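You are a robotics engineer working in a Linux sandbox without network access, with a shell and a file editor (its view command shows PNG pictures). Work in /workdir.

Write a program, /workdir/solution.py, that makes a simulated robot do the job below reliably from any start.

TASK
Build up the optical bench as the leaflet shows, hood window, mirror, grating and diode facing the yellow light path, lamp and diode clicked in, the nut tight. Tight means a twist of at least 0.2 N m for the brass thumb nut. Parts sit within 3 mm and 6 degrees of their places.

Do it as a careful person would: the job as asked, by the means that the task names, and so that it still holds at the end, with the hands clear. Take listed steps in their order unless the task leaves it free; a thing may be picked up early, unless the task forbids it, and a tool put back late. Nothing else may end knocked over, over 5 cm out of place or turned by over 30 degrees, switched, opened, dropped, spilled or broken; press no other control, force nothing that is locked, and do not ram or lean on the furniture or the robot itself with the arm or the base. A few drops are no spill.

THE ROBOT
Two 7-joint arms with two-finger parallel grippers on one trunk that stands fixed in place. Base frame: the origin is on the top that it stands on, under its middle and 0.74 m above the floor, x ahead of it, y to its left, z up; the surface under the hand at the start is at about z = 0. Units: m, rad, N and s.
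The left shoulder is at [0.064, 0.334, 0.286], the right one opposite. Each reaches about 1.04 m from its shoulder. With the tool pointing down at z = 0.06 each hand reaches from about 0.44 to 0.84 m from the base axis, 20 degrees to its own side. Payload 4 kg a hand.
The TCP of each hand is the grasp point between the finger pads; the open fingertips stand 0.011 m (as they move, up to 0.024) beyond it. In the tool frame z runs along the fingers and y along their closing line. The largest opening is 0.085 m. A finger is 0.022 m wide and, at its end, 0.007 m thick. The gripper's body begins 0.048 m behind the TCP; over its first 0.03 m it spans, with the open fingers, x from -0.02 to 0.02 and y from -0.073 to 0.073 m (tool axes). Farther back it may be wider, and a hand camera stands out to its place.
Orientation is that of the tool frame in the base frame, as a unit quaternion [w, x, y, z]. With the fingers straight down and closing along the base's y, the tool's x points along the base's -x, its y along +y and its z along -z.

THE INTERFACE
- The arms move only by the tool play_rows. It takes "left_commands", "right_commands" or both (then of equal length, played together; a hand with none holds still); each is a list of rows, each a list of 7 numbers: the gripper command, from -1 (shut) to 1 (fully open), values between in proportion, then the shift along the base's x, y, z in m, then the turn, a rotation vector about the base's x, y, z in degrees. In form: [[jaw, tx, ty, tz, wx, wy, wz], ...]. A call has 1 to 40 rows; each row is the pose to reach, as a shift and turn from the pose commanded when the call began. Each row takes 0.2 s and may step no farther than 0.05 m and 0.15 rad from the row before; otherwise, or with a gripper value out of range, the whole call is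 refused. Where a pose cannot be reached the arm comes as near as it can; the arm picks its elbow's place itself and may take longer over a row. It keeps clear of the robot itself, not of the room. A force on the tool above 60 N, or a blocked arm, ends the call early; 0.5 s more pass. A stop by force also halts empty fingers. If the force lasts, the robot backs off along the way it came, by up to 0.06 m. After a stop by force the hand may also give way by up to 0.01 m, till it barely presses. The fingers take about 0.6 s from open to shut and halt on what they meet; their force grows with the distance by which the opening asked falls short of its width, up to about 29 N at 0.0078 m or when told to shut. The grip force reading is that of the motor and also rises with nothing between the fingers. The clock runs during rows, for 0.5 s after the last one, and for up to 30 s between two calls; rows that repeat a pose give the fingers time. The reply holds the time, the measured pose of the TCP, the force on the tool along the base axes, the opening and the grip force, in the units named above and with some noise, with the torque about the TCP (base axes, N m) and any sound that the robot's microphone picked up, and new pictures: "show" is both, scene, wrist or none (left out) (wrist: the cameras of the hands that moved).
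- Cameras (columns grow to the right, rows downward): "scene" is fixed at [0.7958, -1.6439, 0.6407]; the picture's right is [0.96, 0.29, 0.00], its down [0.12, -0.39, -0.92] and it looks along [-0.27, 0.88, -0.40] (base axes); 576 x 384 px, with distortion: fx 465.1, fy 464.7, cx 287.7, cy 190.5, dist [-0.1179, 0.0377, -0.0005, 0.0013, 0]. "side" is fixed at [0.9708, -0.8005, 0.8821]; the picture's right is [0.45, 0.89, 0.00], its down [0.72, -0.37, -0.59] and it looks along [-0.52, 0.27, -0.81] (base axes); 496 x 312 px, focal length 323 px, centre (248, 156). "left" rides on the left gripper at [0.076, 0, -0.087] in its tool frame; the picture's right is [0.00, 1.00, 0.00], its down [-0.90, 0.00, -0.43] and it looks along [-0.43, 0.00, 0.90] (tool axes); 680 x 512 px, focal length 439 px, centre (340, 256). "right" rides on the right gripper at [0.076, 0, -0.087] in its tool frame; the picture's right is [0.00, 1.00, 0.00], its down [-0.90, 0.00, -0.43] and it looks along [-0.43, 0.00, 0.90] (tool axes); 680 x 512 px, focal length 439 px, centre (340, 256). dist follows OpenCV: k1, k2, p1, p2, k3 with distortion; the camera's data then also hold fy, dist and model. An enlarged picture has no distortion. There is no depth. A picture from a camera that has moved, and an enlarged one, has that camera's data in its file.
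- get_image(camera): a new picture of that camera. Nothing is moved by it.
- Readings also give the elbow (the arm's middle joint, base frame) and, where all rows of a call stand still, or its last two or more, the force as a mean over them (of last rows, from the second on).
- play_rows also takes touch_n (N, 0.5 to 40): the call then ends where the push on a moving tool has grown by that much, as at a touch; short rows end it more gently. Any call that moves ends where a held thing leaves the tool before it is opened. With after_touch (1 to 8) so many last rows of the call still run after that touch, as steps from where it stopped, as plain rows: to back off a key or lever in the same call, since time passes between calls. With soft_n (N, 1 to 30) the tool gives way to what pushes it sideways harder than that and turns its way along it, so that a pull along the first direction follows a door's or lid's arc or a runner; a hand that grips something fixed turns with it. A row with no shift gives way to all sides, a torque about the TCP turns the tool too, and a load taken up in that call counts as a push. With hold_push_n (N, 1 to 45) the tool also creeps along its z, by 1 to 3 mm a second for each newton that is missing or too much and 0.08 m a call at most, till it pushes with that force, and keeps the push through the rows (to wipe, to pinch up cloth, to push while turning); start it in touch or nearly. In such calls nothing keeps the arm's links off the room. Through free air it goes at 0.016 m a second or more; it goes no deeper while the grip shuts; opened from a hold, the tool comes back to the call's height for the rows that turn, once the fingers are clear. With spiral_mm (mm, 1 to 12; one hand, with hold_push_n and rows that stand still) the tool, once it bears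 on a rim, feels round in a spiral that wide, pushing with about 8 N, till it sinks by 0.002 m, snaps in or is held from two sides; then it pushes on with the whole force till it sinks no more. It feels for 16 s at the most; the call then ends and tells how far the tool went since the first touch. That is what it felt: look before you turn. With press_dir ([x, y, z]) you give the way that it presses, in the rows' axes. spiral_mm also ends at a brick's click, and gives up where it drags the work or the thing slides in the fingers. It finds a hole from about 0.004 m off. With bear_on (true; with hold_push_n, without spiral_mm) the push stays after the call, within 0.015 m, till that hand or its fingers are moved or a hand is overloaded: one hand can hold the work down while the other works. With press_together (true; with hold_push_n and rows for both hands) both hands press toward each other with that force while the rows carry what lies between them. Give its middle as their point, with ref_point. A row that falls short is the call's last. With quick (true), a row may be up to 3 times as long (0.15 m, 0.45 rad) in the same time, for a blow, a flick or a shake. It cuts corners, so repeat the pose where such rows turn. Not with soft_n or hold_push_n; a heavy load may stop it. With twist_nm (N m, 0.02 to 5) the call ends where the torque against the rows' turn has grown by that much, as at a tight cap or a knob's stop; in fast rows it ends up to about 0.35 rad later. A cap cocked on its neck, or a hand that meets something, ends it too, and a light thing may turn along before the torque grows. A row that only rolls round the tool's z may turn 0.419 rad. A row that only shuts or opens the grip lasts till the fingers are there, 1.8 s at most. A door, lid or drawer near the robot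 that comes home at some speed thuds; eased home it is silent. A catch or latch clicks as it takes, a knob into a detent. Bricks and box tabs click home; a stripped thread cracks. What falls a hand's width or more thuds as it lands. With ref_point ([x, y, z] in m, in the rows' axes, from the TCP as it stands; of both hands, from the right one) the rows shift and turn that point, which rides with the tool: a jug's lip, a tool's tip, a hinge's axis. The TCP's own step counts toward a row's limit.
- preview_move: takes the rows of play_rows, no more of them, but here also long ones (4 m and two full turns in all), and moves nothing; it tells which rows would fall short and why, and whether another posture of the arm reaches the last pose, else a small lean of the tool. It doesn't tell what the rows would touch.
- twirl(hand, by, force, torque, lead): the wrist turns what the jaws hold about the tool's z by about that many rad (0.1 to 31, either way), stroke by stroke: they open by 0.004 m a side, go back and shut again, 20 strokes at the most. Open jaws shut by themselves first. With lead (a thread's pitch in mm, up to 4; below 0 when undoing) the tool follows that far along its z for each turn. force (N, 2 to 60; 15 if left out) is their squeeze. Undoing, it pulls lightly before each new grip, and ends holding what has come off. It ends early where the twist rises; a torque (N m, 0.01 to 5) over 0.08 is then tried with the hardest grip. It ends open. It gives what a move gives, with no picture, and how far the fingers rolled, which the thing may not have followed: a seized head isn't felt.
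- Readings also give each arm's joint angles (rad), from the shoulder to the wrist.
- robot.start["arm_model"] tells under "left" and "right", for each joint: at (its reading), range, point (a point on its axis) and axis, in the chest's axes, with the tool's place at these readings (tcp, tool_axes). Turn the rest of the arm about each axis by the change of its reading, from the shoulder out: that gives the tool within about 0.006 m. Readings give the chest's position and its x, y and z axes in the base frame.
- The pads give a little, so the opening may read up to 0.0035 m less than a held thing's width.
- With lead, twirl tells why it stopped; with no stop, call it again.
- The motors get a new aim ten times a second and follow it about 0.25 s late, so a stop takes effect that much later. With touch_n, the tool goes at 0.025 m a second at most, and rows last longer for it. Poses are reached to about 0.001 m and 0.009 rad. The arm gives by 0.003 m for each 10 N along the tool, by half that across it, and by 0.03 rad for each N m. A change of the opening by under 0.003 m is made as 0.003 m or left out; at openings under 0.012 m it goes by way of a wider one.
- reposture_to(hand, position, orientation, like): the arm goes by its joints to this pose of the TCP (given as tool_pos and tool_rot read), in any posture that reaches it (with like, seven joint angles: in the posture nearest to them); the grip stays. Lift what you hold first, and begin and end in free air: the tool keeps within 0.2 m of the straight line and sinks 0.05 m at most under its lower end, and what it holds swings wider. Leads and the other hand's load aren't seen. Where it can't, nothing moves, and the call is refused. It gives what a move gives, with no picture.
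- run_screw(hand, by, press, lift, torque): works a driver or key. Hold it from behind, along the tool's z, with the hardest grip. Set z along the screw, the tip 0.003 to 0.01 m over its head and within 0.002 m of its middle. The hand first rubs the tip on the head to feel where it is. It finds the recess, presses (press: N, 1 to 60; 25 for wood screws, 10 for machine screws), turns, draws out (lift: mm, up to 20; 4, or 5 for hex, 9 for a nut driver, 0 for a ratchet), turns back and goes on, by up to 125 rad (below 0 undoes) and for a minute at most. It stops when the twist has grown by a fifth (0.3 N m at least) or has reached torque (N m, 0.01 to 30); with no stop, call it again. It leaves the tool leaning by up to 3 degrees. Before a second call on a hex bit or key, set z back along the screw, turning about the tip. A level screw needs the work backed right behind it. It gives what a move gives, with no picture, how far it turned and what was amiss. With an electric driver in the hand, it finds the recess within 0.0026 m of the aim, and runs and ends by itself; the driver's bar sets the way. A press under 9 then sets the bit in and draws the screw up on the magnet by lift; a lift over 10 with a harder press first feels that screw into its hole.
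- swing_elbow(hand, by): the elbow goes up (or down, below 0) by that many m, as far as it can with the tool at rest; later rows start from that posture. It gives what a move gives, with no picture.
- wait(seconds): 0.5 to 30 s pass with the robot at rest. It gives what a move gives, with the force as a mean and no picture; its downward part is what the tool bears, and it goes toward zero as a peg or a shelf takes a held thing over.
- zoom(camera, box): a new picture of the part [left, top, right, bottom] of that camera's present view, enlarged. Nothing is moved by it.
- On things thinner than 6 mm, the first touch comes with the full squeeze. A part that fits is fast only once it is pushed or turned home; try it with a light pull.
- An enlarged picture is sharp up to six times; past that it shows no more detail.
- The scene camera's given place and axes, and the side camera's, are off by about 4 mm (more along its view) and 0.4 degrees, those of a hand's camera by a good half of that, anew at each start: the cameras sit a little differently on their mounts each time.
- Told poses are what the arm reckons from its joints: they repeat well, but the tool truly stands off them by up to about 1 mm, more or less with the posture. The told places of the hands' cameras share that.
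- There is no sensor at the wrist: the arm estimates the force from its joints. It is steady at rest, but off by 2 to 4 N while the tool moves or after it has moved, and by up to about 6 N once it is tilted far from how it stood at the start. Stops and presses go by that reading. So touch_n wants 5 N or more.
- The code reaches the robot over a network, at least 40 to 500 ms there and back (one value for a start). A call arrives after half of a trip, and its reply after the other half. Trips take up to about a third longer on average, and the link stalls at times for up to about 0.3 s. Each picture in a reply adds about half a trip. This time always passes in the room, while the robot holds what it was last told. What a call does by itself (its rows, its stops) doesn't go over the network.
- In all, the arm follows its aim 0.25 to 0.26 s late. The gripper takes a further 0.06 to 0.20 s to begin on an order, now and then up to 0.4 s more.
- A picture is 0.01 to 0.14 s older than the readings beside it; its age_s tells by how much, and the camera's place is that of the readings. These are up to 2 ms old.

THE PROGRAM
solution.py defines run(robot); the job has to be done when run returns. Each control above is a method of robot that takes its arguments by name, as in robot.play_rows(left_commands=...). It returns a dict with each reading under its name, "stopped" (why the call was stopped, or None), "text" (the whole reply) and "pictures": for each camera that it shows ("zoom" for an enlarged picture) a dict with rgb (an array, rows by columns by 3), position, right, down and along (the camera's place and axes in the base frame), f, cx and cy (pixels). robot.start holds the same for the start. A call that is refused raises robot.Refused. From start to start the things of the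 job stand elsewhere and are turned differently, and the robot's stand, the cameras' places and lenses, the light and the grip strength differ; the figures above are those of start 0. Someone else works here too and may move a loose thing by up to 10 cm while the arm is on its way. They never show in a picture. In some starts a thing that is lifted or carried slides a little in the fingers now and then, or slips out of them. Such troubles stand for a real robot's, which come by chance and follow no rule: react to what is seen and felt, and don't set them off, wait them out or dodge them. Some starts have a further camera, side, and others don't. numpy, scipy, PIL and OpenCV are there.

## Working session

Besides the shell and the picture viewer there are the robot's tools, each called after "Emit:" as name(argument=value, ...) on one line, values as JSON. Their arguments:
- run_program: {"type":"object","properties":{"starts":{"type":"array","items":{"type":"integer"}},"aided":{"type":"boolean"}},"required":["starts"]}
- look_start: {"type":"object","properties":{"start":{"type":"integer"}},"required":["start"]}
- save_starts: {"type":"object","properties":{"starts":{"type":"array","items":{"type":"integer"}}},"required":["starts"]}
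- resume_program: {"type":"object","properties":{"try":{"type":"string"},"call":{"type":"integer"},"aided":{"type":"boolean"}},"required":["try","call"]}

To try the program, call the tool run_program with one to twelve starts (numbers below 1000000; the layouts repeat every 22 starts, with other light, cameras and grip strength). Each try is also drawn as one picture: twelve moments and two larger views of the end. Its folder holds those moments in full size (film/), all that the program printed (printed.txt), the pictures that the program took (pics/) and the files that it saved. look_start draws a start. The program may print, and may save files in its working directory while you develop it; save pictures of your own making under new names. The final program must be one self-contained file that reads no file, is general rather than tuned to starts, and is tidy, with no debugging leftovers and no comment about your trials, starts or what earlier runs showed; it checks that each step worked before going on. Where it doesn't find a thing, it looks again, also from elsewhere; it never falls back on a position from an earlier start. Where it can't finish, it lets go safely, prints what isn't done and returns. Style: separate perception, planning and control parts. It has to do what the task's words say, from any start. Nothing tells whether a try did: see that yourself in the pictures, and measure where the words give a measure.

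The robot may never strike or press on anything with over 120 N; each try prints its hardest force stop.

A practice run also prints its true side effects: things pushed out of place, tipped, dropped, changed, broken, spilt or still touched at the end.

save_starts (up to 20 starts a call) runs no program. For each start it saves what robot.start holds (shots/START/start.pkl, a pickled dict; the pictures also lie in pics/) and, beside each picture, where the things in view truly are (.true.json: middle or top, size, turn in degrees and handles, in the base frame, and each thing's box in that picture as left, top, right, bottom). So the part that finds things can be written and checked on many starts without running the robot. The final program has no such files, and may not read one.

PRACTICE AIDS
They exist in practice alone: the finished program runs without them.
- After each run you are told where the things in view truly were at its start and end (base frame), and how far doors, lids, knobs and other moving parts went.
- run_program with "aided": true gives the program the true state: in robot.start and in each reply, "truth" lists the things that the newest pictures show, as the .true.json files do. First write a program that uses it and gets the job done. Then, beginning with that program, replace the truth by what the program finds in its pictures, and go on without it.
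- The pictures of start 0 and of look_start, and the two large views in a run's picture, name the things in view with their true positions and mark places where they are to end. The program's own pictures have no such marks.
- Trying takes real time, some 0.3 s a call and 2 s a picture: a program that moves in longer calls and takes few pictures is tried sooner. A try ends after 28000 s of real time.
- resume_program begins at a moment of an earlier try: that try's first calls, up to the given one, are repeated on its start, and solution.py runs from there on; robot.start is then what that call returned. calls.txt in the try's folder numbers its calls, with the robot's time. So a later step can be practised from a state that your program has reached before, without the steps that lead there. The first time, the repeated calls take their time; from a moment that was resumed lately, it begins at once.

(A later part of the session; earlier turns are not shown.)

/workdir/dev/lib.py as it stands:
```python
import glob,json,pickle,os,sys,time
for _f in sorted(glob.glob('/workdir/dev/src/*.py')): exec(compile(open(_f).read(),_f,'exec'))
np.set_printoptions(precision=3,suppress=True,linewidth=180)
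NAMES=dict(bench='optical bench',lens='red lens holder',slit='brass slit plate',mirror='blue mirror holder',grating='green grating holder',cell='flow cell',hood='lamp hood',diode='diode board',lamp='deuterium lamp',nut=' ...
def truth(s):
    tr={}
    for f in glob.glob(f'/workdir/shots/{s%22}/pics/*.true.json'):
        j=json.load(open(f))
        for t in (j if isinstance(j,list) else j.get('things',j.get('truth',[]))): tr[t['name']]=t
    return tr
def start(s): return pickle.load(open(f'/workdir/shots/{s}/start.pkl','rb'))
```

```bash
cd /workdir && cat dev/src/60_job.py
```

```text
class Explorer:
    """Takes the working arm about the table and looks at things with its camera."""

    HIGH = 0.36
    SEARCH_ORDER = (LENS, MIRROR, GRATING, DIODE, SLIT, NUT, HOOD, CELL, LAMP)

    def __init__(self, robot):
        self.robot, self.arms = robot, [Arm(robot, side) for side in SIDES]
        self.arm = self.scene = self.planner = self.idle_balls = None
        self.held, self.grip, self.width = None, None, 0.0
        self.rng = np.random.default_rng(0)

    # ---- getting about

    def choose_arm(self, arm):
        """Parks the other arm high up and lifts this one."""
        if arm is self.arm:
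            return arm.rise(self.HIGH)
        self.arm, (idle,) = arm, (other for other in self.arms if other is not arm)
        idle.rise(self.HIGH)
        way = (pos(idle.T) - idle.limb.shoulder) * idle.limb.mirror
        with contextlib.suppress(Trouble):
            idle.reposture(np.array([np.arctan2(way[1], way[0]), -0.1, 0, 1.05, 0, 1.75, np.clip(idle.q[6], -2.8, 2.8)]))
        (links, girths), (centres, radii) = idle.limb.balls(idle.q), hand_balls(idle.T, Hand.WIDEST)
        self.idle_balls = np.vstack([links, centres[radii > 0.015]]), np.append(girths, radii[radii > 0.015])
        arm.rise(self.HIGH)

    def start_scene(self, centre):
        self.scene = Scene(centre)
        self.planner = Planner(self.scene, self.arm.limb, self.idle_balls)

    def open_to(self, opening):
        """Sets the empty fingers, higher up if they have no room here."""
        arm, change = self.arm, abs(opening - self.arm.asked)
        if self.held or change < MM:
            return
        if self.planner.hand_gaps(arm.T, opening) < 4 * MM:
            arm.rise(min(arm.T[2, 3] + 0.05, self.HIGH))
        if change < 3.5 * MM:
            arm.grip(opening + 7 * MM)
        arm.grip(opening)

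    def follow_route(self, goal, then=(), opening=Hand.WIDEST):
        """Takes the tool to a pose from which it can go on to further ones; tells whether there is a clear way."""
        arm = self.arm
        last = self.planner.arrival(arm.q, goal, then)
        if last is None:
            return False
        self.open_to(opening)
        stops = self.planner.route(arm.q, last, max(arm.opening, arm.asked), self.held and (self.held, self.grip))
        for q in stops or ():
            arm.reposture(q, 0.012 if q is stops[-1] else 0.05)
        return stops is not None

    def go(self, goal, then=(), opening=Hand.WIDEST):
        """Follows a route, from higher up if none leads on from here."""
        for height in (0, 0.15, 0.3):
            self.arm.rise(height)
            if self.follow_route(goal, then, opening):
                return
        raise Trouble("there is no clear way for the arm")

    # ---- looking

    @property
    def load(self):
        """The pose of the held part."""
        return self.arm.T @ inverse(self.grip)

    def look_at(self, part, radius=None):
        return self.arm.look(self.scene.middle(part), radius or part.shape.reach + 0.012)

    def look_round(self, centre, span, count, heights, facing=None):
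        """Yields views of a round area from several sides."""
        lookout = Lookout(self.planner, self.arm.first_view, centre, span, heights, self.rng, facing)
        for _ in range(3 * count):
            T = lookout.next(self.arm.q) if count else None
            if T is None:
                return
            if self.follow_route(T):
                view, count = self.arm.look(centre, 1.2 * span), count - 1
                if self.held:
                    view.mask(self.held.shape, self.grip)
                lookout.note(view)
                yield view

    def find_bench(self):
        """Chooses the arm on the bench's side; gives the bench's rough pose and a view of it from that hand."""
        fixed = {name: picture for name, picture in self.robot.start["pictures"].items() if name not in SIDES}
        views = [arm.first_view for arm in self.arms]
        for _ in range(3):
            hints = sorted(map(find_bench, views + list(map(fixed_view, fixed.values()))), key=lambda found: -found[0])
            for place in (pos(T) for share, T in hints if share > 0.08):
                self.choose_arm(self.arms[SIDES.index("left" if place[1] > 0 else "right")])
                self.start_scene(place)
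                for view in self.look_round(place, 0.2, 3, (0.335, 0.36)):
                    share, bench = find_bench(view)
                    if share > 0.3:
                        return bench, view
            fixed = {name: self.robot.get_image(camera=name)["pictures"][name] for name in fixed}
            views = [arm.look() for arm in self.arms]
        raise Trouble("the bench is nowhere to be seen")

    def overview(self, centre):
        return list(self.look_round(centre, 0.48, 10, (0.335, 0.345)))

    def survey(self):
        """Finds the bench, the camera's true place on the hand, and all that stands on the table."""
        bench, first = self.find_bench()
        camera, centre = self.arm.camera, pos(bench) + PLATE * MM * Z
        camera.balance(first, bench)
        self.start_scene(pos(bench))
        scene, views = self.scene, [first, *self.overview(centre)]
        scene.bench = calibrate(camera, views, bench)
        scene.renew(views, self.SEARCH_ORDER)
        close = list(self.look_round(centre, 0.1, 4, (0.11, 0.22)))
        if close and not scene.follow_bench(close):
            raise Trouble("the bench has been moved")
        scene.bench = calibrate(camera, views + close, scene.bench)
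        scene.carve(close)

    def resurvey(self):
        """Finds everything anew after things have been moved."""
        views = self.overview(pos(self.scene.bench) + PLATE * MM * Z)
        if not self.scene.find_bench_again(views):
            raise Trouble("the bench is nowhere to be seen")
        self.scene.renew(views, [part for part in self.SEARCH_ORDER if part is not self.held])

    def search(self, part):
        """Looks for a part ever more widely round where it last was."""
        scene, centre = self.scene, self.scene.lost.pop(part, None)
        for span, count, heights in ((0.13, 3, (0.16, 0.28)), (0.26, 5, (0.25, 0.35))) if centre is not None else ():
            views = list(self.look_round(centre, span, count, heights))
            if scene.has_changed(views):
                break
            scene.take_stock(views, [part], centre, span)
            if part in scene.poses:
                return
        self.resurvey()
        if part not in scene.poses:
            raise Trouble(f"the {part.name} is nowhere to be seen")

    def inspect(self, part, facing=None):
        """Looks closely at a part and its surroundings from several sides."""
        scene, centre = self.scene, self.scene.middle(part)
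        views = list(self.look_round(centre, 0.07, 3, (0.12, 0.24), facing))
        if not views:
            return
        if scene.is_over_bench(centre):
            scene.follow_bench(views)
        if not scene.follow(part, views, any_way=True):
            scene.lose(part, centre)
        scene.carve(views)
        if part not in scene.poses:
            raise Trouble(f"the {part.name} is not where it should be")


class Job(Explorer):
    """The steps of the job, each checked, and what to do where one fails."""

    ATTEMPTS = 20
    CLICKING = (LAMP, DIODE)

    def __init__(self, robot):
        super().__init__(robot)
        self.done, self.failures = set(), []
        self.attempts, self.pushes = collections.Counter(), collections.Counter()

    # ---- taking up and letting go

    def is_gripping(self):
        return not self.arm.has_dropped and -4.5 * MM < self.arm.opening - self.width < 2.5 * MM

    def check_held(self, radius=None):
        """Looks how the part sits between the fingers; gives the view."""
        part = self.held
        if not self.is_gripping():
            raise Trouble(f"the {part.name} has left the hand")
        view = self.arm.look(pos(self.load) if radius else carry(self.load, part.shape.middle[None])[0],
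                             radius or part.shape.reach + 0.01)
        grip = self.scene.follow_held(part, self.arm.T, self.grip, view)
        if grip is None:
            raise Trouble(f"the {part.name} is not in the hand as it should be")
        self.grip = grip
        view.mask(part.shape, grip)
        return view

    def reach_for(self, part, onward):
        """Brings the open hand before a part and looks at it there; gives the way to grip it, or None if there is none."""
        arm, scene, clarity, is_inspected = self.arm, self.scene, 0, False
        for _ in range(7):
            pick = self.planner.choose_grasp(part, onward, arm.T, self.failures)
            if not is_inspected and (pick is None or pick.cost > onward.min() + 7 or 0 < clarity < 1.6):
                self.inspect(part)
                clarity, is_inspected = 0, True
                continue
            if pick is None:
                return None
            hover = drawn_back(pick.tool, HOVER)
            if clarity and apart(arm.T, hover) < 0.03:
                self.open_to(pick.width + pick.spare)
                return pick
            try:
                self.go(hover, [pick.tool, shifted(pick.tool, LIFT * Z)], pick.width + pick.spare)
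            except Trouble:
                self.failures.append(pick.tool)
                raise
            view = self.look_at(part)
            clarity = scene.follow(part, [view])
            if not clarity:
                self.failures.append(pick.tool)
                scene.lose(part, scene.middle(part))
                raise Trouble(f"the {part.name} is not where it was")
            scene.carve([view])
        raise Trouble(f"no grip on the {part.name} bears a close look")

    def close_in(self, tool):
        """Takes the open fingers round a part, feeling their way; tells whether they got there."""
        arm = self.arm
        arm.move(drawn_back(tool, 0.8 * HOVER))
        if arm.move(drawn_back(tool, 0.02), 0.005, touch_n=10):
            arm.move(tool, 0.002, touch_n=8)
        return apart(arm.T, tool) < 4 * MM

    def take(self, part, pick):
        """Closes the fingers on a part."""
        self.failures.append(pick.tool)
        if self.close_in(pick.tool):
            self.arm.grip(0.0)
            self.width = max(self.arm.opening, 5.5 * MM) if pick.is_pinch else pick.width
            if self.is_gripping():
                self.held, self.grip = part, pick.grip
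                del self.scene.poses[part]
                return
        is_gone = self.arm.opening < MM
        self.let_go(pick.width + pick.spare)
        if is_gone:
            self.scene.lose(part, self.scene.middle(part))
        else:
            self.inspect(part)
        raise Trouble(f"the fingers did not get hold of the {part.name}")

    def lift(self, is_pinched):
        """Lifts the gripped part; if it does not come along as it should, it is left where it was."""
        arm, part, start = self.arm, self.held, self.arm.T
        for _ in range(3):
            if arm.move(shifted(start, LIFT * Z), 0.008) or not self.is_gripping():
                break
        try:
            if not is_pinched:
                self.check_held()
        except Trouble:
            if self.is_gripping():
                arm.move(start, 0.003, touch_n=6)
                self.let_go(self.width + SPARE)
                self.scene.lose(part, pos(start))
            raise

    def let_go(self, opening):
        """Opens the fingers and draws them back."""
        if self.held:
            self.scene.poses[self.held], self.held = self.load, None
        self.arm.grip(opening)
        self.arm.move(drawn_back(self.arm.T, HOVER), 0.01)

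    def set_down(self, place):
        """Stands the held part on the table at a pose."""
        arm, part = self.arm, self.held
        goal = place @ self.grip
        self.go(shifted(goal, 0.025 * Z), [goal, drawn_back(goal, HOVER)])
        self.check_held()
        goal = place @ self.grip
        arm.move(shifted(goal, 0.012 * Z))
        arm.move(shifted(goal, -0.5 * MM * Z), 1.5 * MM, touch_n=6)
        self.let_go(self.width + SPARE)
        if part in self.scene.unsure:
            self.scene.unsure.discard(part)
            self.inspect(part, place[:3, 0])

    def free_hand(self, onward=None):
        """Lets go safely of what the hand holds in a poor grip or after a trouble."""
        arm, part = self.arm, self.held
        if part is None:
            return
        if self.is_gripping():
            spot = self.planner.drop_off(part, self.grip, self.width, arm.T, onward)
            with contextlib.suppress(Trouble):
                if spot is not None:
                    self.go(shifted(spot, 0.035 * Z), [spot, drawn_back(spot, HOVER)])
        if self.is_gripping():
            arm.move(shifted(arm.T, -lowest(part.shape, self.load) * Z), 0.003, touch_n=6)
            self.let_go(self.width + SPARE)
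        self.held = None
        self.scene.lose(part, pos(self.load))

    # ---- seating

    def aim(self, seat):
        """Brings the held part just over its seat, going by close views; gives the tool's pose for the seat."""
        arm, scene, part, is_surveyed = self.arm, self.scene, self.held, False
        for _ in range(4):
            goal = scene.bench @ seat @ self.grip
            if apart(arm.T, goal) > part.entry + 0.03:
                self.go(shifted(goal, (part.entry + 0.02) * Z), [goal, drawn_back(goal, HOVER)])
            if not scene.follow_bench([self.check_held(0.055)]) and not is_surveyed:
                self.resurvey()
                is_surveyed = True
                continue
            goal = scene.bench @ seat @ self.grip
            above = shifted(goal, (part.entry + 5 * MM) * Z)
            if apart(arm.T, above) < 3 * MM:
                break
            arm.move(above, 0.005, touch_n=10)
        return goal

    def insert(self, seat):
        """Lowers the held part into its seat, or as far as it goes freely."""
        arm, part = self.arm, self.held
        enough = 10 * MM if part is NUT else 4.5 * MM
        for attempt in range(4):
            goal = self.aim(seat)
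            arm.move(shifted(goal, (part.entry + 3 * MM) * Z))
            arm.move(shifted(goal, (1.5 if part in self.CLICKING else -1) * MM * Z), 1.5 * MM, touch_n=8)
            if attempt and arm.T[2, 3] - goal[2, 3] > enough:
                arm.play([arm.T] * 3, hold_push_n=8, spiral_mm=3, press_dir=[0, 0, -1])
                self.check_held()
                goal = self.scene.bench @ seat @ self.grip
            if arm.T[2, 3] - goal[2, 3] < enough and apart(arm.T, goal) < enough + 0.01:
                return
            arm.move(shifted(goal, (part.entry + 5 * MM) * Z), 0.005)
        raise Trouble(f"the {part.name} does not go into its seat")

    def click_in(self):
        """Presses the held part ever harder till it clicks."""
        self.pushes[self.held] += 1
        if self.arm.press(40):
            self.done.add(self.held)
            self.scene.fast.add(self.held)

    def is_placed(self, part):
        """Whether a part sits as it should when it is first let go; only its fingers can set the hood's turn."""
        if part in (*self.CLICKING, NUT):
            return self.scene.is_started(part)
        return self.scene.is_seated(part, 2.8 if part is HOOD and self.attempts[HOOD] < 6 else 4.5)

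    def confirm(self, part):
        """Looks whether a part that has been let go is in its seat."""
        scene, view = self.scene, self.look_at(part, 0.05)
        scene.follow_bench([view])
        if part in scene.fast:
            scene.poses[part] = scene.bench @ part.seat
        elif part is HOOD:
            self.inspect(part, scene.bench[:3, 0])
        elif not (scene.follow(part, [view]) and self.is_placed(part)):
            self.inspect(part)
        if not self.is_placed(part):
            raise Trouble(f"the {part.name} does not sit right")
        if part not in (*self.CLICKING, NUT) or self.pushes[part] > 3 and scene.is_seated(part):
            self.done.add(part)

    def move_part(self, part, aside=False):
        """Takes a part to its seat, or sets it down in a way that leads there; tells whether it can be gripped."""
        scene, aside = self.scene, aside or part in self.scene.unsure
        onward, totals = self.planner.prospects(part, aside)
        pick = self.reach_for(part, onward)
        if pick is None:
            return False
        self.take(part, pick)
        self.lift(pick.is_pinch)
        if pick.is_pinch:
            self.free_hand(onward)
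            return True
        choice = self.planner.choose_place(part, self.grip, self.width, totals, self.arm.T, aside)
        if choice is None:
            raise Trouble(f"there is no place for the {part.name}")
        place, is_seat = choice
        if not is_seat:
            self.set_down(place)
            return True
        self.insert(inverse(scene.bench) @ place)
        if part in self.CLICKING and is_firm(part, self.width):
            self.click_in()
        self.let_go(self.width + SPARE)
        self.confirm(part)
        return True

    def make_room(self, part):
        """Moves the nearest loose part away from one that can't be gripped."""
        scene = self.scene
        gaps = {other: np.linalg.norm(scene.middle(other) - scene.middle(part)) - other.shape.reach - part.shape.reach
                for other in scene.poses if other is not part and other not in self.done}
        if not any(self.move_part(other, aside=True) for other in sorted(gaps, key=gaps.get) if gaps[other] < 0.05):
            raise Trouble(f"the {part.name} can't be gripped")

    def push_home(self, part):
        """Grips a part that stands loosely in its seat and presses it till it clicks."""
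        grasps = grasps_of(part)
        pick = self.reach_for(part, 3 * tilt_of(grasps.T) ** 2 + 4 * ~is_firm(part, grasps.width))
        if pick is None:
            raise Trouble(f"the {part.name} can't be gripped in its seat")
        self.take(part, pick)
        self.click_in()
        self.let_go(self.width + SPARE)
        self.confirm(part)

    # ---- the nut

    def twirl(self):
        """Runs the nut down between the upright fingers; tells whether it has borne the tightening twist."""
        turn = functools.partial(self.arm.call, "twirl", hand=self.arm.side)
        if all(turn(by=31, force=15, lead=NUT_LEAD) for _ in range(6)):
            return False
        turn(by=4, force=60, torque=0.35)
        turn(by=8, force=60)
        twist = re.search(r"about (\d+\.\d+) N m", self.arm.stopped or "")
        return bool(twist) and float(twist[1]) > 0.25

    def wind(self, stroke):
        """Turns the nut in strokes of the leaning hand round the stud; tells whether it has borne the tightening twist.

        The twist reads unsteadily while the whole arm moves, so it has to stop most of the latest strokes.
        """
        arm, stops = self.arm, collections.deque(maxlen=6)
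        sweep, shares = angle_between(*rot(stroke[[0, -1]])), np.linspace(0, 1, 17)[:, None]
        rows = shifted(turned(stroke[0], -sweep * shares * Z, pos(self.scene.bench @ NUT.seat)), -0.5 * MM * shares * Z)
        for _ in range(int(80 / sweep)):
            arm.grip(0.0)
            stops.append(not arm.play(rows[1:], twist_nm=0.33))
            arm.grip(NUT_WIDTH + SPARE)
            if sum(stops) >= 4:
                return True
            arm.play([*rows[apart(rows, arm.T).argmin()::-1], rows[0]])
        return False

    def tighten(self):
        """Runs the nut down its stud and tightens it."""
        arm, scene = self.arm, self.scene
        stroke = self.planner.round_nut(arm.T)
        if stroke is None:
            raise Trouble("the hand can't get round the nut")
        self.go(drawn_back(stroke[0], HOVER), stroke, NUT_WIDTH + SPARE)
        view, bench = self.look_at(NUT, 0.05), scene.bench
        scene.follow_bench([view])
        if NUT not in scene.fast and not (scene.follow(NUT, [view]) and scene.is_started(NUT)):
            self.inspect(NUT)
            raise Trouble("the nut is not on its stud")
        stroke = scene.bench @ inverse(bench) @ stroke
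        if not self.close_in(stroke[0]):
            self.let_go(NUT_WIDTH + SPARE)
            raise Trouble("the fingers did not get round the nut")
        scene.fast.update((CELL, NUT))
        is_tight = self.wind(stroke) if len(stroke) > 1 else self.twirl()
        self.let_go(arm.opening)
        self.inspect(NUT)
        if not (is_tight and scene.is_seated(NUT)):
            raise Trouble("the nut is not tight yet")
        self.done.add(NUT)

    # ---- the whole job

    def audit(self):
        """Looks the bench over; parts that have left their seats count as not done."""
        scene = self.scene
        views = list(self.look_round(pos(scene.bench) + 0.035 * Z, 0.11, 3, (0.16, 0.26)))
        if not (views and scene.follow_bench(views)):
            self.resurvey()
        for part in (part for part in PARTS if part in self.done - scene.fast):
            if part in scene.poses and not (views and scene.follow(part, views) and scene.is_seated(part)):
                with contextlib.suppress(Trouble):
                    self.inspect(part)
            if not scene.is_seated(part):
                self.done.discard(part)

    def advance(self, part):
        """Takes the next step toward having a part in its seat."""
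        scene = self.scene
        if part not in scene.poses:
            fell_at = scene.lost.get(part)
            self.search(part)
            if any(place is not None and scene.is_over_bench(place, 0.03) for place in (fell_at, scene.middle(part))):
                self.audit()
        elif part is NUT and scene.is_started(part):
            self.tighten()
        elif part in self.CLICKING and scene.is_started(part):
            self.push_home(part)
        elif not self.move_part(part):
            self.make_room(part)
        if len(self.done) == len(PARTS):
            self.audit()

    def attempt(self, step, *arguments):
        """Takes a step; after any trouble the hand is freed.  Tells whether the step went through."""
        try:
            step(*arguments)
            return True
        except Exception as trouble:
            print(f"Trying again: {trouble}.")
                self.free_hand()
            return False

    def run(self):
        missing, last = list(PARTS), None
        if any(self.attempt(self.survey) for _ in range(3)):
            while missing and self.attempts[missing[0]] < self.ATTEMPTS:
                if missing[0] is not last:
                    last, self.failures = missing[0], []
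                self.attempts[last] += 1
                self.attempt(self.advance, last)
                missing = [part for part in PARTS if part not in self.done]
        if self.arm:
            self.attempt(self.arm.rise, self.HIGH)
        print("Not done: " + ", ".join(part.name for part in missing) if missing else "The bench is built up.")


def run(robot):
    Job(robot).run()
```

```bash
cd /workdir && cat dev/log.py; cat dev/data.py | head -60; sed -n 1,140p runs/026_start63/log.txt | cut -c1-220
```

```text
# ---- development only: records replies and logs what the job does
import pickle,time,os,traceback,resource
np.set_printoptions(precision=2,suppress=True,linewidth=200)
_LOG=None; _CLOCK=[0,0]
def log(*a):
    print('[%d]'%_CLOCK[1],*a,file=_LOG,flush=True)
def _pack(r):
    r=dict(r)
    if r.get('pictures'): r['pictures']={k:{**p,'rgb':cv2.imencode('.png',np.ascontiguousarray(p['rgb']),[cv2.IMWRITE_PNG_COMPRESSION,1])[1]} for k,p in r['pictures'].items()}
    return r
def _unpack(r):
    if r.get('pictures'): r['pictures']={k:{**p,'rgb':cv2.imdecode(p['rgb'],1)} for k,p in r['pictures'].items()}
    return r
def _records(path):
    with open(path,'rb') as f:
        while True:
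            try: yield pickle.load(f)
            except EOFError: return
class Ended(BaseException): pass
class Recorder:
    def __init__(self,robot):
        self.robot,self.n,self.Refused,self.start,self.out=robot,0,robot.Refused,robot.start,open('record.pkl','wb')
        pickle.dump(('start',{},_pack(self.start)),self.out)
    def __getattr__(self,name):
        def call(**kw):
            self.n+=1
            try: r=getattr(self.robot,name)(**kw)
            except self.Refused as e: r=str(e)
            pickle.dump((name,kw,r if isinstance(r,str) else _pack(r)),self.out); self.out.flush()
            if isinstance(r,str): log('REFUSED',name,r); raise self.Refused(r)
            _CLOCK[:]=r.get('clock',_CLOCK[0]),self.n
            return r
        return call
def _wrap(cls,name,after=None,before=None):
    f=getattr(cls,name)
    def g(self,*a,**k):
        if before: before(self,*a,**k)
        t=time.process_time(); r=f(self,*a,**k)
        if after: after(self,r,time.process_time()-t,*a,**k)
        return r
    g.__wrapped__=getattr(f,'__wrapped__',f); setattr(cls,name,g)
mm=lambda v:np.round(np.asarray(v)*1e3,1)
def _delta(part,A,B):
    return '%s %.1fdeg'%(mm(carry(B,part.shape.middle[None])[0]-carry(A,part.shape.middle[None])[0]),np.degrees(np.arccos(min(1,A[:3,2]@B[:3,2])) if part.is_round else angle_between(rot(A),rot(B))))
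_M=[0]; _merit=merit
def merit(*a,**k):
    r=_merit(*a,**k); _M[0]=r.max(); return r
_es=edge_support
def edge_support(shape,*a,**k):
    f,d=_es(shape,*a,**k)
    if shape is BENCH: _M[0]=(f/(d+.02)).max()
    return f,d
_old={}
def _move(self,r,t,T,step=0,**o):
    if o or not r: log('  move',' '.join('%s=%s'%(k[:5],v) for k,v in o.items()),'off',mm(pos(self.T)-pos(T)),'F',self.force,'w%.1f'%(self.opening*1e3),(self.stopped or '').split('): ')[-1][:30])
_wrap(Arm,'move',_move)
def _note(self,r,t,reply):
    self.text=reply.get('text') or ''; _PR.append(self.force[2]); del _PR[:-12]
    extra=[l for l in self.text.split('\n') if l.strip() and not any(l.startswith(k) for k in ('left_','right_','chest','clock'))]
    if extra and _CLOCK[1] and any(w in self.text.lower() for w in ('sound','hear','click','thud','rolled','turned','short','left the','spiral')): log('  TEXT',' | '.join(extra)[:400])
_wrap(Arm,'note',_note)
_wrap(Arm,'grip',lambda s,r,t,o:log('  grip %.1f -> %.1f'%(o*1e3,s.opening*1e3),'F',s.force))
_PR=[]
_wrap(Arm,'press',lambda s,r,t,f:log('  press',r,'went',mm(pos(s.T)-pos(_old['P'])),'F',[float(x) for x in _PR]),lambda s,f:(_old.update(P=s.T),_PR.clear()))
_wrap(Scene,'find',lambda s,r,t,part,*a:log('find',part.name,r and (mm(s.middle(part)),s.poses[part][2,:3]),'%.1fs'%t))
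_wrap(Scene,'follow',lambda s,r,t,part,v,any_way=False:log(' review' if any_way else ' follow',part.name,r,'m%.2f'%_merit(part.shape,s.poses[part][None],v,s.things(part),.5*MM)[0] if v else '',_delta(part,_old['T'],s.poses[part]),'low %.1f'%(1e3*lowest(part.shape,s.poses[part])),_misfit(s,part)),lambda s,part,*a,**k:_old.update(T=s.poses[part]))
def _misfit(s,part):
    d,a=s.misfit(part); return 'misfit %s %.1f'%(mm(d),np.degrees(a)) if np.linalg.norm(d)<.02 else ''
for _n in ('resurvey','search','inspect','tighten','push_home','make_room','audit','advance','wind','free_hand'): _wrap(Job,_n,None,lambda s,*a,_n=_n,**k:log('==',_n,*[x.name for x in a if isinstance(x,Part)],'t%.0f'%_CLOCK[0]))
_wrap(Planner,'arrival',lambda s,r,t,*a:r is None and log('  no arrival'))
_wrap(Scene,'has_changed',lambda s,r,t,*a:r and log('  CHANGED'))
def _held(s,r,t,part,tool,grip,view):
    log(' held',part.name,'m%.2f'%_M[0],'NONE' if r is None else '%s rot %s'%(mm(carry(inverse(r),part.shape.middle[None])[0]-carry(inverse(grip),part.shape.middle[None])[0]),np.degrees(spin_of(rot(r).T@rot(grip))).round(1)))
_wrap(Scene,'follow_held',_held)
_wrap(Scene,'follow_bench',lambda s,r,t,*a:log(' bench',r,'s%.2f'%_M[0],mm(pos(s.bench)-pos(_old['B'])),'%.2fdeg'%np.degrees(spin_of(rot(s.bench)@rot(_old['B']).T)[2]),'z%.1f'%(s.bench[2,3]*1e3)),lambda s,*a:_old.update(B=s.bench))
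_wrap(Planner,'choose_grasp',lambda s,r,t,part,*a:log('grasp',part.name,r and 'w%.0f sp%.0f cost %.1f tilt %.0f/%.0f%s'%(r.width*1e3,r.spare*1e3,r.cost,np.degrees(tilt_of(r.tool)),np.degrees(tilt_of(inverse(s.scene.poses[part])@r.tool)),' PINCH'*r.is_pinch),'%.1fs'%t))
_wrap(Planner,'choose_place',lambda s,r,t,part,grip,*a:log('place',part.name,r and ('seat' if r[1] else 'rest %s at %s'%(r[0][2,:3],mm(pos(r[0]))),'tilt %.0f'%np.degrees(tilt_of(r[0]@grip))),'%.1fs'%t))
_wrap(Planner,'route',lambda s,r,t,*a:r is None and log('  no route'))
_wrap(Job,'go',lambda s,r,t,goal,*a:log('  go q',s.arm.q,'room %.2f off %.1f t%.0f'%(s.arm.limb.room(s.arm.q),apart(s.arm.T,goal)*1e3,_CLOCK[0])))
def _overlay(name,view,things,others=()):
    im=cv2.resize(view.rgb,None,fx=1.5,fy=1.5,interpolation=cv2.INTER_CUBIC)
    for shape,T in things:
        t=Trace(shape,T[None],view,.5*MM,others)
        for p,s in zip((t.uv+.5)*1.5-.5,t.support): cv2.circle(im,(int(p[0]*4),int(p[1]*4)),7,(0,255,0) if s>.3 else (255,160,0) if s>.12 else (255,0,0),-1,cv2.LINE_AA,2)
    os.makedirs('dbg',exist_ok=True); cv2.imwrite('dbg/%03d_%s.jpg'%(_CLOCK[1],name),im[...,::-1])
VIEWS={}
_wrap(Scene,'follow',lambda s,r,t,part,views,any_way=False:[_overlay(('review%d'%k if any_way else 'follow_'+part.name),v,[(part.shape,s.poses[part])],s.things(part)) for k,v in enumerate(views[:3 if any_way else 1])])
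_wrap(Scene,'follow_held',lambda s,r,t,part,tool,grip,view:_overlay('held',view,[(part.shape,tool@inverse(grip if r is None else r))]))
_JOB=[]
_wrap(Job,'__init__',lambda s,r,t,*a:_JOB.append(s))
def _dump(*a,**k):
    job=_JOB[-1]; sc=job.scene
    if sc is None or sc.bench is None: return
    names=lambda v:{p.name for p in v}; rel=sc.relief; os.makedirs('state',exist_ok=True)
    pickle.dump(dict(side=job.arm.side,camera=dict(vars(job.arm.camera)),asked=job.arm.asked,idle=job.idle_balls,held=job.held and job.held.name,grip=job.grip,width=job.width,
        sets={k:names(v) for k,v in vars(job).items() if isinstance(v,set)},unsure=names(sc.unsure),fast=names(sc.fast),lost={p.name:v for p,v in sc.lost.items()},failures=job.failures,bench=sc.bench,caddies=[(CADDIES.index(a),T) for a,T in sc.caddies],poses={p.name:T for p,T in sc.poses.items()},
        centre=rel.origin+(rel.SPAN,rel.SPAN,0),solid=np.packbits(rel.solid),on_table=rel.on_table,on_floor=rel.on_floor),open('state/%03d.pkl'%_CLOCK[1],'wb'))
_wrap(Arm,'look',_dump); _wrap(Job,'advance',None,_dump)
def restore(robot,run,n):
    '''The job as it was at call n (or the last saved state before it), and the last view.'''
    recs=_records(f'/workdir/runs/{run}/record.pkl'); first=_unpack(next(recs)[2]); view=None
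    class R: start=first
    job=Job(R); k=max(k for k in (int(f[:-4]) for f in os.listdir(f'/workdir/runs/{run}/state')) if k<=n)
    d=pickle.load(open(f'/workdir/runs/{run}/state/{k:03d}.pkl','rb')); by={p.name:p for p in PARTS}
    job.arm=arm=[a for a in job.arms if a.side==d['side']][0]; vars(arm.camera).update(d['camera']); arm.asked=d['asked']; job.idle_balls=d['idle']
    job.held,job.grip,job.width=by.get(d['held']),d['grip'],d['width']
    job.done={by[x] for x in d['sets']['done']}
    job.start_scene(d['centre']); sc=job.scene; sc.fast={by[x] for x in d.get('fast',d['sets'].get('fast'))}; sc.unsure={by[x] for x in d['unsure']}; sc.bench=d['bench']; sc.caddies=[(CADDIES[a],T) for a,T in d['caddies']]; sc.poses={by[x]:T for x,T in d['poses'].items()}
    sc.lost={by[x]:v for x,v in d.get('lost',{}).items()}; job.failures=d.get('failures',[])
    rel=sc.relief; rel.solid=np.unpackbits(d['solid'])[:rel.solid.size].reshape(rel.solid.shape)>0; rel.on_table,rel.on_floor=d['on_table'],d['on_floor']
    for i,(name,kw,r) in enumerate(recs,1):
        if i>n: break
        if isinstance(r,str): continue
        if name in('zoom','get_image'):
            if i==k: view=arm.view(list(_unpack(r)['pictures'].values())[0])
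        elif arm.side+'_tool_pos' in r: Arm.note.__wrapped__(arm,r)
    for a in job.arms: a.robot=robot
    _CLOCK[:]=0,n
    return job,view
_att=Job.attempt
def _attempt(self,step,*a):
    def traced(*a):
        try: step(*a)
        except Trouble: raise
        except Exception: log('BUG',traceback.format_exc()); raise
    return _att(self,traced,*a)
Job.attempt=_attempt
_pl=Arm.play
def _play(self,poses,origin=None,**o):
    r=_pl(self,poses,origin,**o)
    if 'twist_nm' in o: log('  stroke','left %.2f'%angle_between(rot(self.T),rot(poses[-1])),'F',self.force,'w%.1f'%(self.opening*1e3),re.findall(self.side+'_ft_torque: (.*)',self.text),(self.stopped or '')[:70])
    return r
Arm.play=_play
_print=print
def print(*a,**k):
    if 'file' not in k and _LOG: log('PRINT',*a)
    _print(*a,**k)
def run(robot):
    global _LOG
    _LOG=open('log.txt','w'); t=time.time()
    try: main(Recorder(robot))
    except Exception: log(traceback.format_exc()); _print(traceback.format_exc()[-600:])
    _print('sim %.0fs real %.0fs cpu %.0fs %dMB'%(_CLOCK[0],time.time()-t,time.process_time(),resource.getrusage(0).ru_maxrss/1024))
def main(robot): Job(robot).run()
exec(open('/workdir/dev/lib.py').read())
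def survey(s):
    f=sorted(glob.glob(f'/workdir/runs/0[01]?_start{s}/survey.pkl'))[-1]
    d=pickle.load(open(f,'rb'))
    cam=Camera(d['views'][0]); cam.shift,cam.turn=d['shift'],d['turn']
    return d['side'],cam,[View(cam,v,v['told'],[(hand_for(v['opening']).shape,pose(cam.turn@rot(v['told']),pos(v['told'])+cam.shift)@inverse(Camera.MOUNT))]) for v in d['views']]
def tile(imgs,cols,width,out):
    h=int(width*imgs[0].shape[0]/imgs[0].shape[1])
    ims=[cv2.resize(np.ascontiguousarray(i if i.ndim==3 else np.dstack([i]*3)).astype(np.uint8),(width,h),interpolation=cv2.INTER_AREA if i.shape[1]>width else cv2.INTER_NEAREST) for i in imgs]
    while len(ims)%cols: ims.append(np.zeros_like(ims[0]))
    cv2.imwrite(out,np.vstack([np.hstack(ims[i:i+cols]) for i in range(0,len(ims),cols)])[...,::-1])
def calibrated(s):
    side,cam,vs=survey(s)
    f=f'/workdir/dev/cal/{s}.pkl'
    if not os.path.exists(f):
        os.makedirs('/workdir/dev/cal',exist_ok=True)
        B=max((find_bench(v) for v in vs[:2]),key=lambda r:r[0])[1]
        B=calibrate(cam,vs,B,np.array([4,4,3,3,2,2,1,1,.7,.5,.5,.4])*MM)
        pickle.dump((cam.error,B),open(f,'wb'))
    cam.error,B=pickle.load(open(f,'rb'))
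    return side,cam,vs,B
PAL=np.array([(150,220,170),(90,60,40),(220,190,130),(0,0,0),(255,255,255),(255,0,0),(0,0,255),(0,140,0),(255,200,0),(255,120,200),(128,128,128)],np.uint8)
def ready(s):
    side,cam,vs,B=calibrated(s); cam.balance(vs[1 if s==15 else 0],B); return side,cam,vs,B
def draw(shape,T,v,others=(),slack=.8*MM,size=320,reach=None,marks=True):
    c=carry(T,shape.middle[None]); uv,d=v.project(c); r=(reach or shape.reach*1.3)*v.f/d[0]; k=size/(2*r)
    A=np.array([[k,0,size/2-k*uv[0,0]],[0,k,size/2-k*uv[0,1]]])
    im=cv2.warpAffine(v.rgb,A,(size,size),flags=cv2.INTER_CUBIC)
    if marks:
        t=Trace(shape,T[None],v,slack,others)
        for p,s in zip(t.uv*k+A[:,2],t.support): cv2.circle(im,(int(p[0]*4),int(p[1]*4)),4,(0,255,0) if s>.3 else (255,160,0) if s>.12 else (255,0,0),-1,cv2.LINE_AA,2)
    return im

def scene_of(s,again=False):
    side,cam,vs,B=ready(s); f=f'/workdir/dev/cal/scene{s}.pkl'
    sc=Scene(pos(B)); sc.bench=B
    if again or not os.path.exists(f):
        sc.caddies=find_caddies(vs,pos(B))
        for v in vs: sc.relief.carve(v,sc.things())
        for part in (LENS,MIRROR,GRATING,DIODE,SLIT,NUT,HOOD,CELL,LAMP): sc.find(part,vs,pos(B),.52)
        pickle.dump(([(CADDIES.index(a),T) for a,T in sc.caddies],{p.name:T for p,T in sc.poses.items()}),open(f,'wb'))
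    cad,ps=pickle.load(open(f,'rb')); sc.caddies=[(CADDIES[a],T) for a,T in cad]; sc.poses={p:ps[p.name] for p in PARTS if p.name in ps}
    for v in vs: sc.relief.carve(v,sc.things())
    return side,cam,vs,sc
[27] find lens (array([ 252.6, -401.2,   28. ]), array([-0.,  0.,  1.])) 1.1s
[27] find mirror (array([ 598.1, -764.1,   20. ]), array([ 0., -0.,  1.])) 1.2s
[27] find grating (array([ 641.7, -578.9,   22.5]), array([ 0.01, -0.27,  0.96])) 1.1s
[27] find diode (array([ 681.3, -622.3,    9.2]), array([ 0.95, -0.3 , -0.1 ])) 1.2s
[27] find slit (array([ 347.7, -354.1,   28. ]), array([ 0., -0.,  1.])) 1.4s
[27] find nut (array([ 668.9, -812.1,    6.6]), array([-0.05,  0.01,  1.  ])) 1.0s
[27] find hood (array([ 320.8, -175. ,   24.4]), array([ 0.42, -0.9 ,  0.09])) 13.4s
[27] find cell (array([ 756.8, -724.4,   20.9]), array([-0.02,  0.17,  0.99])) 1.3s
[27] find lamp (array([ 394.7, -473.2,   12.3]), array([-0.64,  0.77, -0.05])) 1.2s
[35]  bench True s0.73 [-0.  -0.7  0.2] -0.04deg z-0.1
[35] == advance lamp t100
[35] grasp lamp w26 sp9 cost 10.9 tilt 19/105 0.3s
[35] == inspect lamp t100
[41]  review lamp 1.8367580808092434 m0.73 [ 0.2  0.  -1.4] 0.7deg low -1.7 
[41] grasp lamp w26 sp9 cost 12.4 tilt 15/98 1.1s
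[42]   grip 35.0 -> 35.5 F [1.1 1.3 1. ]
[43]   go q [ 0.04  0.38  0.74  2.42 -1.15  0.44 -0.22] room 0.08 off 2.2 t120
[44]  follow lamp 1.9393082622804183 m0.81 [ 0.1 -0.8 -0. ] 0.2deg low -1.7 
[44] grasp lamp w26 sp9 cost 11.9 tilt 15/98 0.7s
[46]   move touch=10 off [-0.9  0.4 -0.1] F [1.9 0.1 1.7] w35.2 
[47]   move touch=8 off [-0.  -0.2  0.1] F [-0.1  1.3  0.1] w35.2 
[48]   grip 0.0 -> 25.9 F [0.  1.1 1. ]
[50]  held lamp m0.66 [ 0.2 -0.1  0.6] rot [0. 0. 0.]
[50] place lamp ('rest [-1.    0.   -0.07] at [ 504.6 -752.9   14.5]', 'tilt 3') 0.8s
[52]   go q [-0.74  0.94  0.02  1.19 -0.07  1.06 -0.78] room 0.89 off 3.4 t140
[53]  held lamp m0.64 [-0.2  0.  -1.2] rot [-0.  0.  0.]
[55]   move touch=6 off [-0.3  0.2 -0.9] F [ 1.5 -1.9  0.1] w25.9 
[56]   grip 35.0 -> 34.9 F [ 1.6 -2.1  0.4]
[57] == advance lamp t149
[57] grasp lamp w26 sp9 cost 5.5 tilt 57/38 0.0s
[59]   go q [-0.14  0.96  0.02  1.84  1.48  0.96 -2.72] room 0.23 off 3.2 t157
[60]  follow lamp 1.723533299468401 m0.73 [ 1.4  0.7 -0. ] 1.4deg low -1.5 
[60] grasp lamp w26 sp9 cost 4.9 tilt 56/38 0.1s
[62]   move touch=10 off [0.6 0.3 0.1] F [ 1.4  2.8 -0.2] w34.9 
[63]   move touch=8 off [ 0.   0.3 -0.3] F [ 1.2  1.5 -0.6] w34.9 
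[64]   grip 0.0 -> 25.6 F [ 1.   1.3 -0.3]
[66]  held lamp m0.86 [ 0.9 -0.  -0.3] rot [ 0.  0. -0.]
[66] place lamp ('seat', 'tilt 38') 0.0s
[67]   TEXT stopped (right hand): the held thing left the tool; the commanded pose is now the measured one
[67] PRINT Trying again: stopped (right hand): the held thing left the tool; the commanded pose is now the measured one.
[67] == free_hand t173
[67] == advance lamp t173
[67] == search lamp t173
[68]   grip 85.2 -> 85.1 F [1.8 2.5 1. ]
[74] find lamp False 1.1s
[84] find lamp False 2.5s
[84] == resurvey t216
[105]  bench True s0.54 [ 0.  -0.2  0.4] 0.10deg z-1.4
[105]  follow lens 1.8393554578298392 m0.92 [-0.5  0.1 -0.8] 0.9deg low 7.1 
[105]  follow mirror 1.663214414093551 m0.83 [ 0.9  0.8 -2.9] 1.8deg low -3.4 
[105]  follow grating 1.6836739744125147 m0.93 [ 0.2  0.9 -1.5] 0.5deg low -2.9 
[105]  follow diode 1.6654195117539883 m0.92 [ 0.1  1.  -1.6] 0.7deg low -2.4 
[105]  follow slit 1.5112908280252322 m0.64 [-0.4  0.7  0. ] 3.0deg low 8.0 
[105]  follow nut 1.5291671802355404 m0.95 [ 0.4  1.1 -1.8] 1.3deg low -2.9 
[105]  follow hood 1.852128637716071 m0.65 [-0.9  0.2 -1. ] 2.9deg low -0.1 
[105]  follow cell 1.793301501954041 m0.68 [-0.1  0.8 -1.9] 2.9deg low -3.1 
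[105] find lamp False 6.7s
[105] PRINT Trying again: the lamp is nowhere to be seen.
[105] == free_hand t268
[105] == advance lamp t268
[105] == search lamp t268
[105] == resurvey t268
[127]  bench True s0.56 [-0.1 -0.  -0.4] -0.10deg z-1.8
[127]  follow lens 1.6880521372458497 m0.80 [-0.  -0.2  0.8] 0.9deg low 8.0 
[127]  follow mirror 1.4867533500728696 m0.74 [-0.5  0.1  0.6] 0.9deg low -2.7 
[127]  follow grating 1.5738572348934148 m0.87 [-0.3  0.  -0. ] 0.8deg low -3.0 
[127]  follow diode 1.6311659910708722 m0.90 [ 0.1 -0.2 -0.6] 0.9deg low -3.1 
[127]  follow slit 1.7743918299911363 m0.80 [-0.1 -0.4 -1.6] 0.8deg low 6.4 
[127]  follow nut 1.521143831840027 m0.94 [ 0.1  0.2 -0.5] 0.9deg low -3.5 
[127]  follow hood 1.9577195715399218 m0.69 [-0.7  0.5 -2.1] 1.3deg low -2.3 
[127]  follow cell 1.5315898378206028 m0.58 [0.  0.5 0.5] 1.1deg low -2.5 
[127] find lamp False 6.3s
[127] PRINT Trying again: the lamp is nowhere to be seen.
[127] == free_hand t328
[127] == advance lamp t328
[127] == search lamp t328
[127] == resurvey t328
[148]  bench True s0.48 [-0.1 -0.  -0.1] 0.00deg z-1.9
[148]  follow lens 1.6928477899252097 m0.85 [-0.   0.2 -0.8] 1.6deg low 6.9 
[148]  follow mirror 1.6597094086666087 m0.83 [0.6 0.2 0.1] 1.1deg low -2.5 
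[148]  follow grating 1.56920762751853 m0.86 [0.5 0.4 0.5] 0.5deg low -2.5 
[148]  follow diode 1.5143719481714526 m0.83 [0.2 0.3 0.2] 2.3deg low -2.2 
[148]  follow slit 1.4967946433146926 m0.67 [ 0.1 -0.2  0.4] 1.1deg low 6.6 
[148]  follow nut 1.6498076649547195 m1.02 [ 0.5 -0.   0.1] 2.7deg low -3.6 
[148]  follow hood 1.9390612594394219 m0.68 [ 0.5 -0.8  1.7] 2.1deg low -0.6 
[148]  follow cell 1.5920266620283885 m0.60 [ 0.2  0.  -0.3] 0.3deg low -2.9 
[148] find lamp False 7.2s
[148] PRINT Trying again: the lamp is nowhere to be seen.
[148] == free_hand t386
[148] == advance lamp t386
[148] == search lamp t386
[148] == resurvey t386
[170]  bench True s0.57 [0.3 0.2 0. ] 0.05deg z-1.9
[170]  follow lens 1.6861454817465527 m0.84 [ 0.4  0.2 -0.1] 2.1deg low 6.9 
[170]  follow mirror 1.408660756659158 m0.66 [0.1 0.2 2.3] 0.8deg low 0.0 
[170]  follow grating 1.6466207099260288 m0.91 [-0.2 -0.2 -1. ] 0.5deg low -3.5 
[170]  follow diode 1.8961171318171492 m1.04 [-0.4 -0.3  0.1] 0.6deg low -2.1 
[170]  follow slit 1.550617276969084 m0.70 [0.3 0.5 0.1] 1.2deg low 6.8 
[170]  follow nut 1.8266446486642756 m1.13 [ 0.2 -0.1  0.5] 1.4deg low -3.1 
[170]  follow hood 1.4907617773596156 m0.52 [ 0.6  0.8 -0.1] 1.8deg low -0.8 
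[170]  follow cell 1.5687988486778408 m0.60 [-0.1  0.1  0.6] 0.5deg low -2.5 
[170] find lamp (array([ 517.1, -800.9,   11.1]), array([-0.17,  0.98, -0.12])) 0.9s
[170] == advance lamp t444
[170] grasp lamp w26 sp9 cost 5.9 tilt 59/37 0.0s
[171]   grip 35.0 -> 34.9 F [-0.2  0.8  0.8]
[173]   go q [-0.53  1.03 -0.33  1.84  1.88  1.19 -2.72] room 0.24 off 4.3 t466
[174]  follow lamp 1.6414832599782263 m0.69 [-0.7  0.5 -0. ] 4.0deg low -1.5 
[174] grasp lamp w26 sp9 cost 5.0 tilt 56/37 0.1s
[176]   move touch=10 off [-0.1 -0.3 -1.3] F [1.6 2.5 0.9] w34.9 
[177]   move touch=8 off [-0.7 -0.1  0.8] F [1.2 2.2 0.6] w34.6 
[178]   grip 0.0 -> 25.6 F [1.  2.2 0.6]
[180]  held lamp m0.83 [-0.2 -0.1  0. ] rot [ 0.  0. -0.]
[180] place lamp ('seat', 'tilt 38') 0.0s
[183]   go q [-0.75  0.71 -0.01  1.97 -1.13  0.73 -0.73] room 0.53 off 2.6 t492
[184]  held lamp m0.88 [0.2 0.2 0.3] rot [0. 0. 0.]
[184]  bench True s0.76 [-1.  -0.1 -0.3] -0.14deg z-2.2
[185]   move touch=10 off [0.6 0.9 0.2] F [1.3 1.5 0.6] w25.6 
[186]  held lamp m0.90 [-0.1 -0.1 -0.1] rot [0. 0. 0.]
[186]  bench True s0.76 [ 0.4 -0.1  0.1] -0.02deg z-2.1
[188]   move touch=8 off [-0.8 -0.8  0.9] F [-3.2 -0.3  3.1] w25.6 
[193]   TEXT right joints allow a turn about the tool's z of: [2.443, -5.934] | heard: snap
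[194]   press True went [-0.3  0.  -1.6] F [8.1, 10.5, 14.7, 16.5, 19.4, 2.4]
[195]   grip 35.0 -> 35.2 F [2.1 1.5 2. ]
[197]  bench True s0.80 [ 0.1  0.3 -0.1] -0.08deg z-2.1
[197] == advance hood t511
[197] grasp hood None 6.3s
[197] == inspect hood t511
[198]   grip 85.2 -> 85.1 F [0.2 0.9 1.7]
[205]  review hood 3.322701143813002 m1.08 [-0.3 -0.6 -0.7] 0.9deg low -1.4 
[205] grasp hood w70 sp9 cost 10.9 tilt 0/85 PINCH 0.6s
[206]   grip 78.5 -> 78.4 F [-0.4 -1.3  1.3]
[206]   no route
[209]   go q [-0.02  0.47 -0.72  2.26  0.56  0.59  2.8 ] room 0.15 off 2.0 t547
[210]  follow hood 2.4633538316089982 m0.85 [-0.4  0.5  0. ] 0.7deg low -1.2 
[210] grasp hood w69 sp9 cost 10.2 tilt 0/86 PINCH 0.5s
[212]   move touch=10 off [-0.4 -0.4  0. ] F [0.3 0.5 1.1] w78.4 
[213]   move touch=8 off [0.9 0.2 0.3] F [ 0.3 -0.2  0.3] w78.4 
[214]   grip 0.0 -> 65.6 F [ 0.  -0.5  0.8]
[215] == free_hand t559
[218]   go q [-0.07  0.52  0.61  2.3  -0.64  0.5   0.81] room 0.20 off 1.8 t570
```

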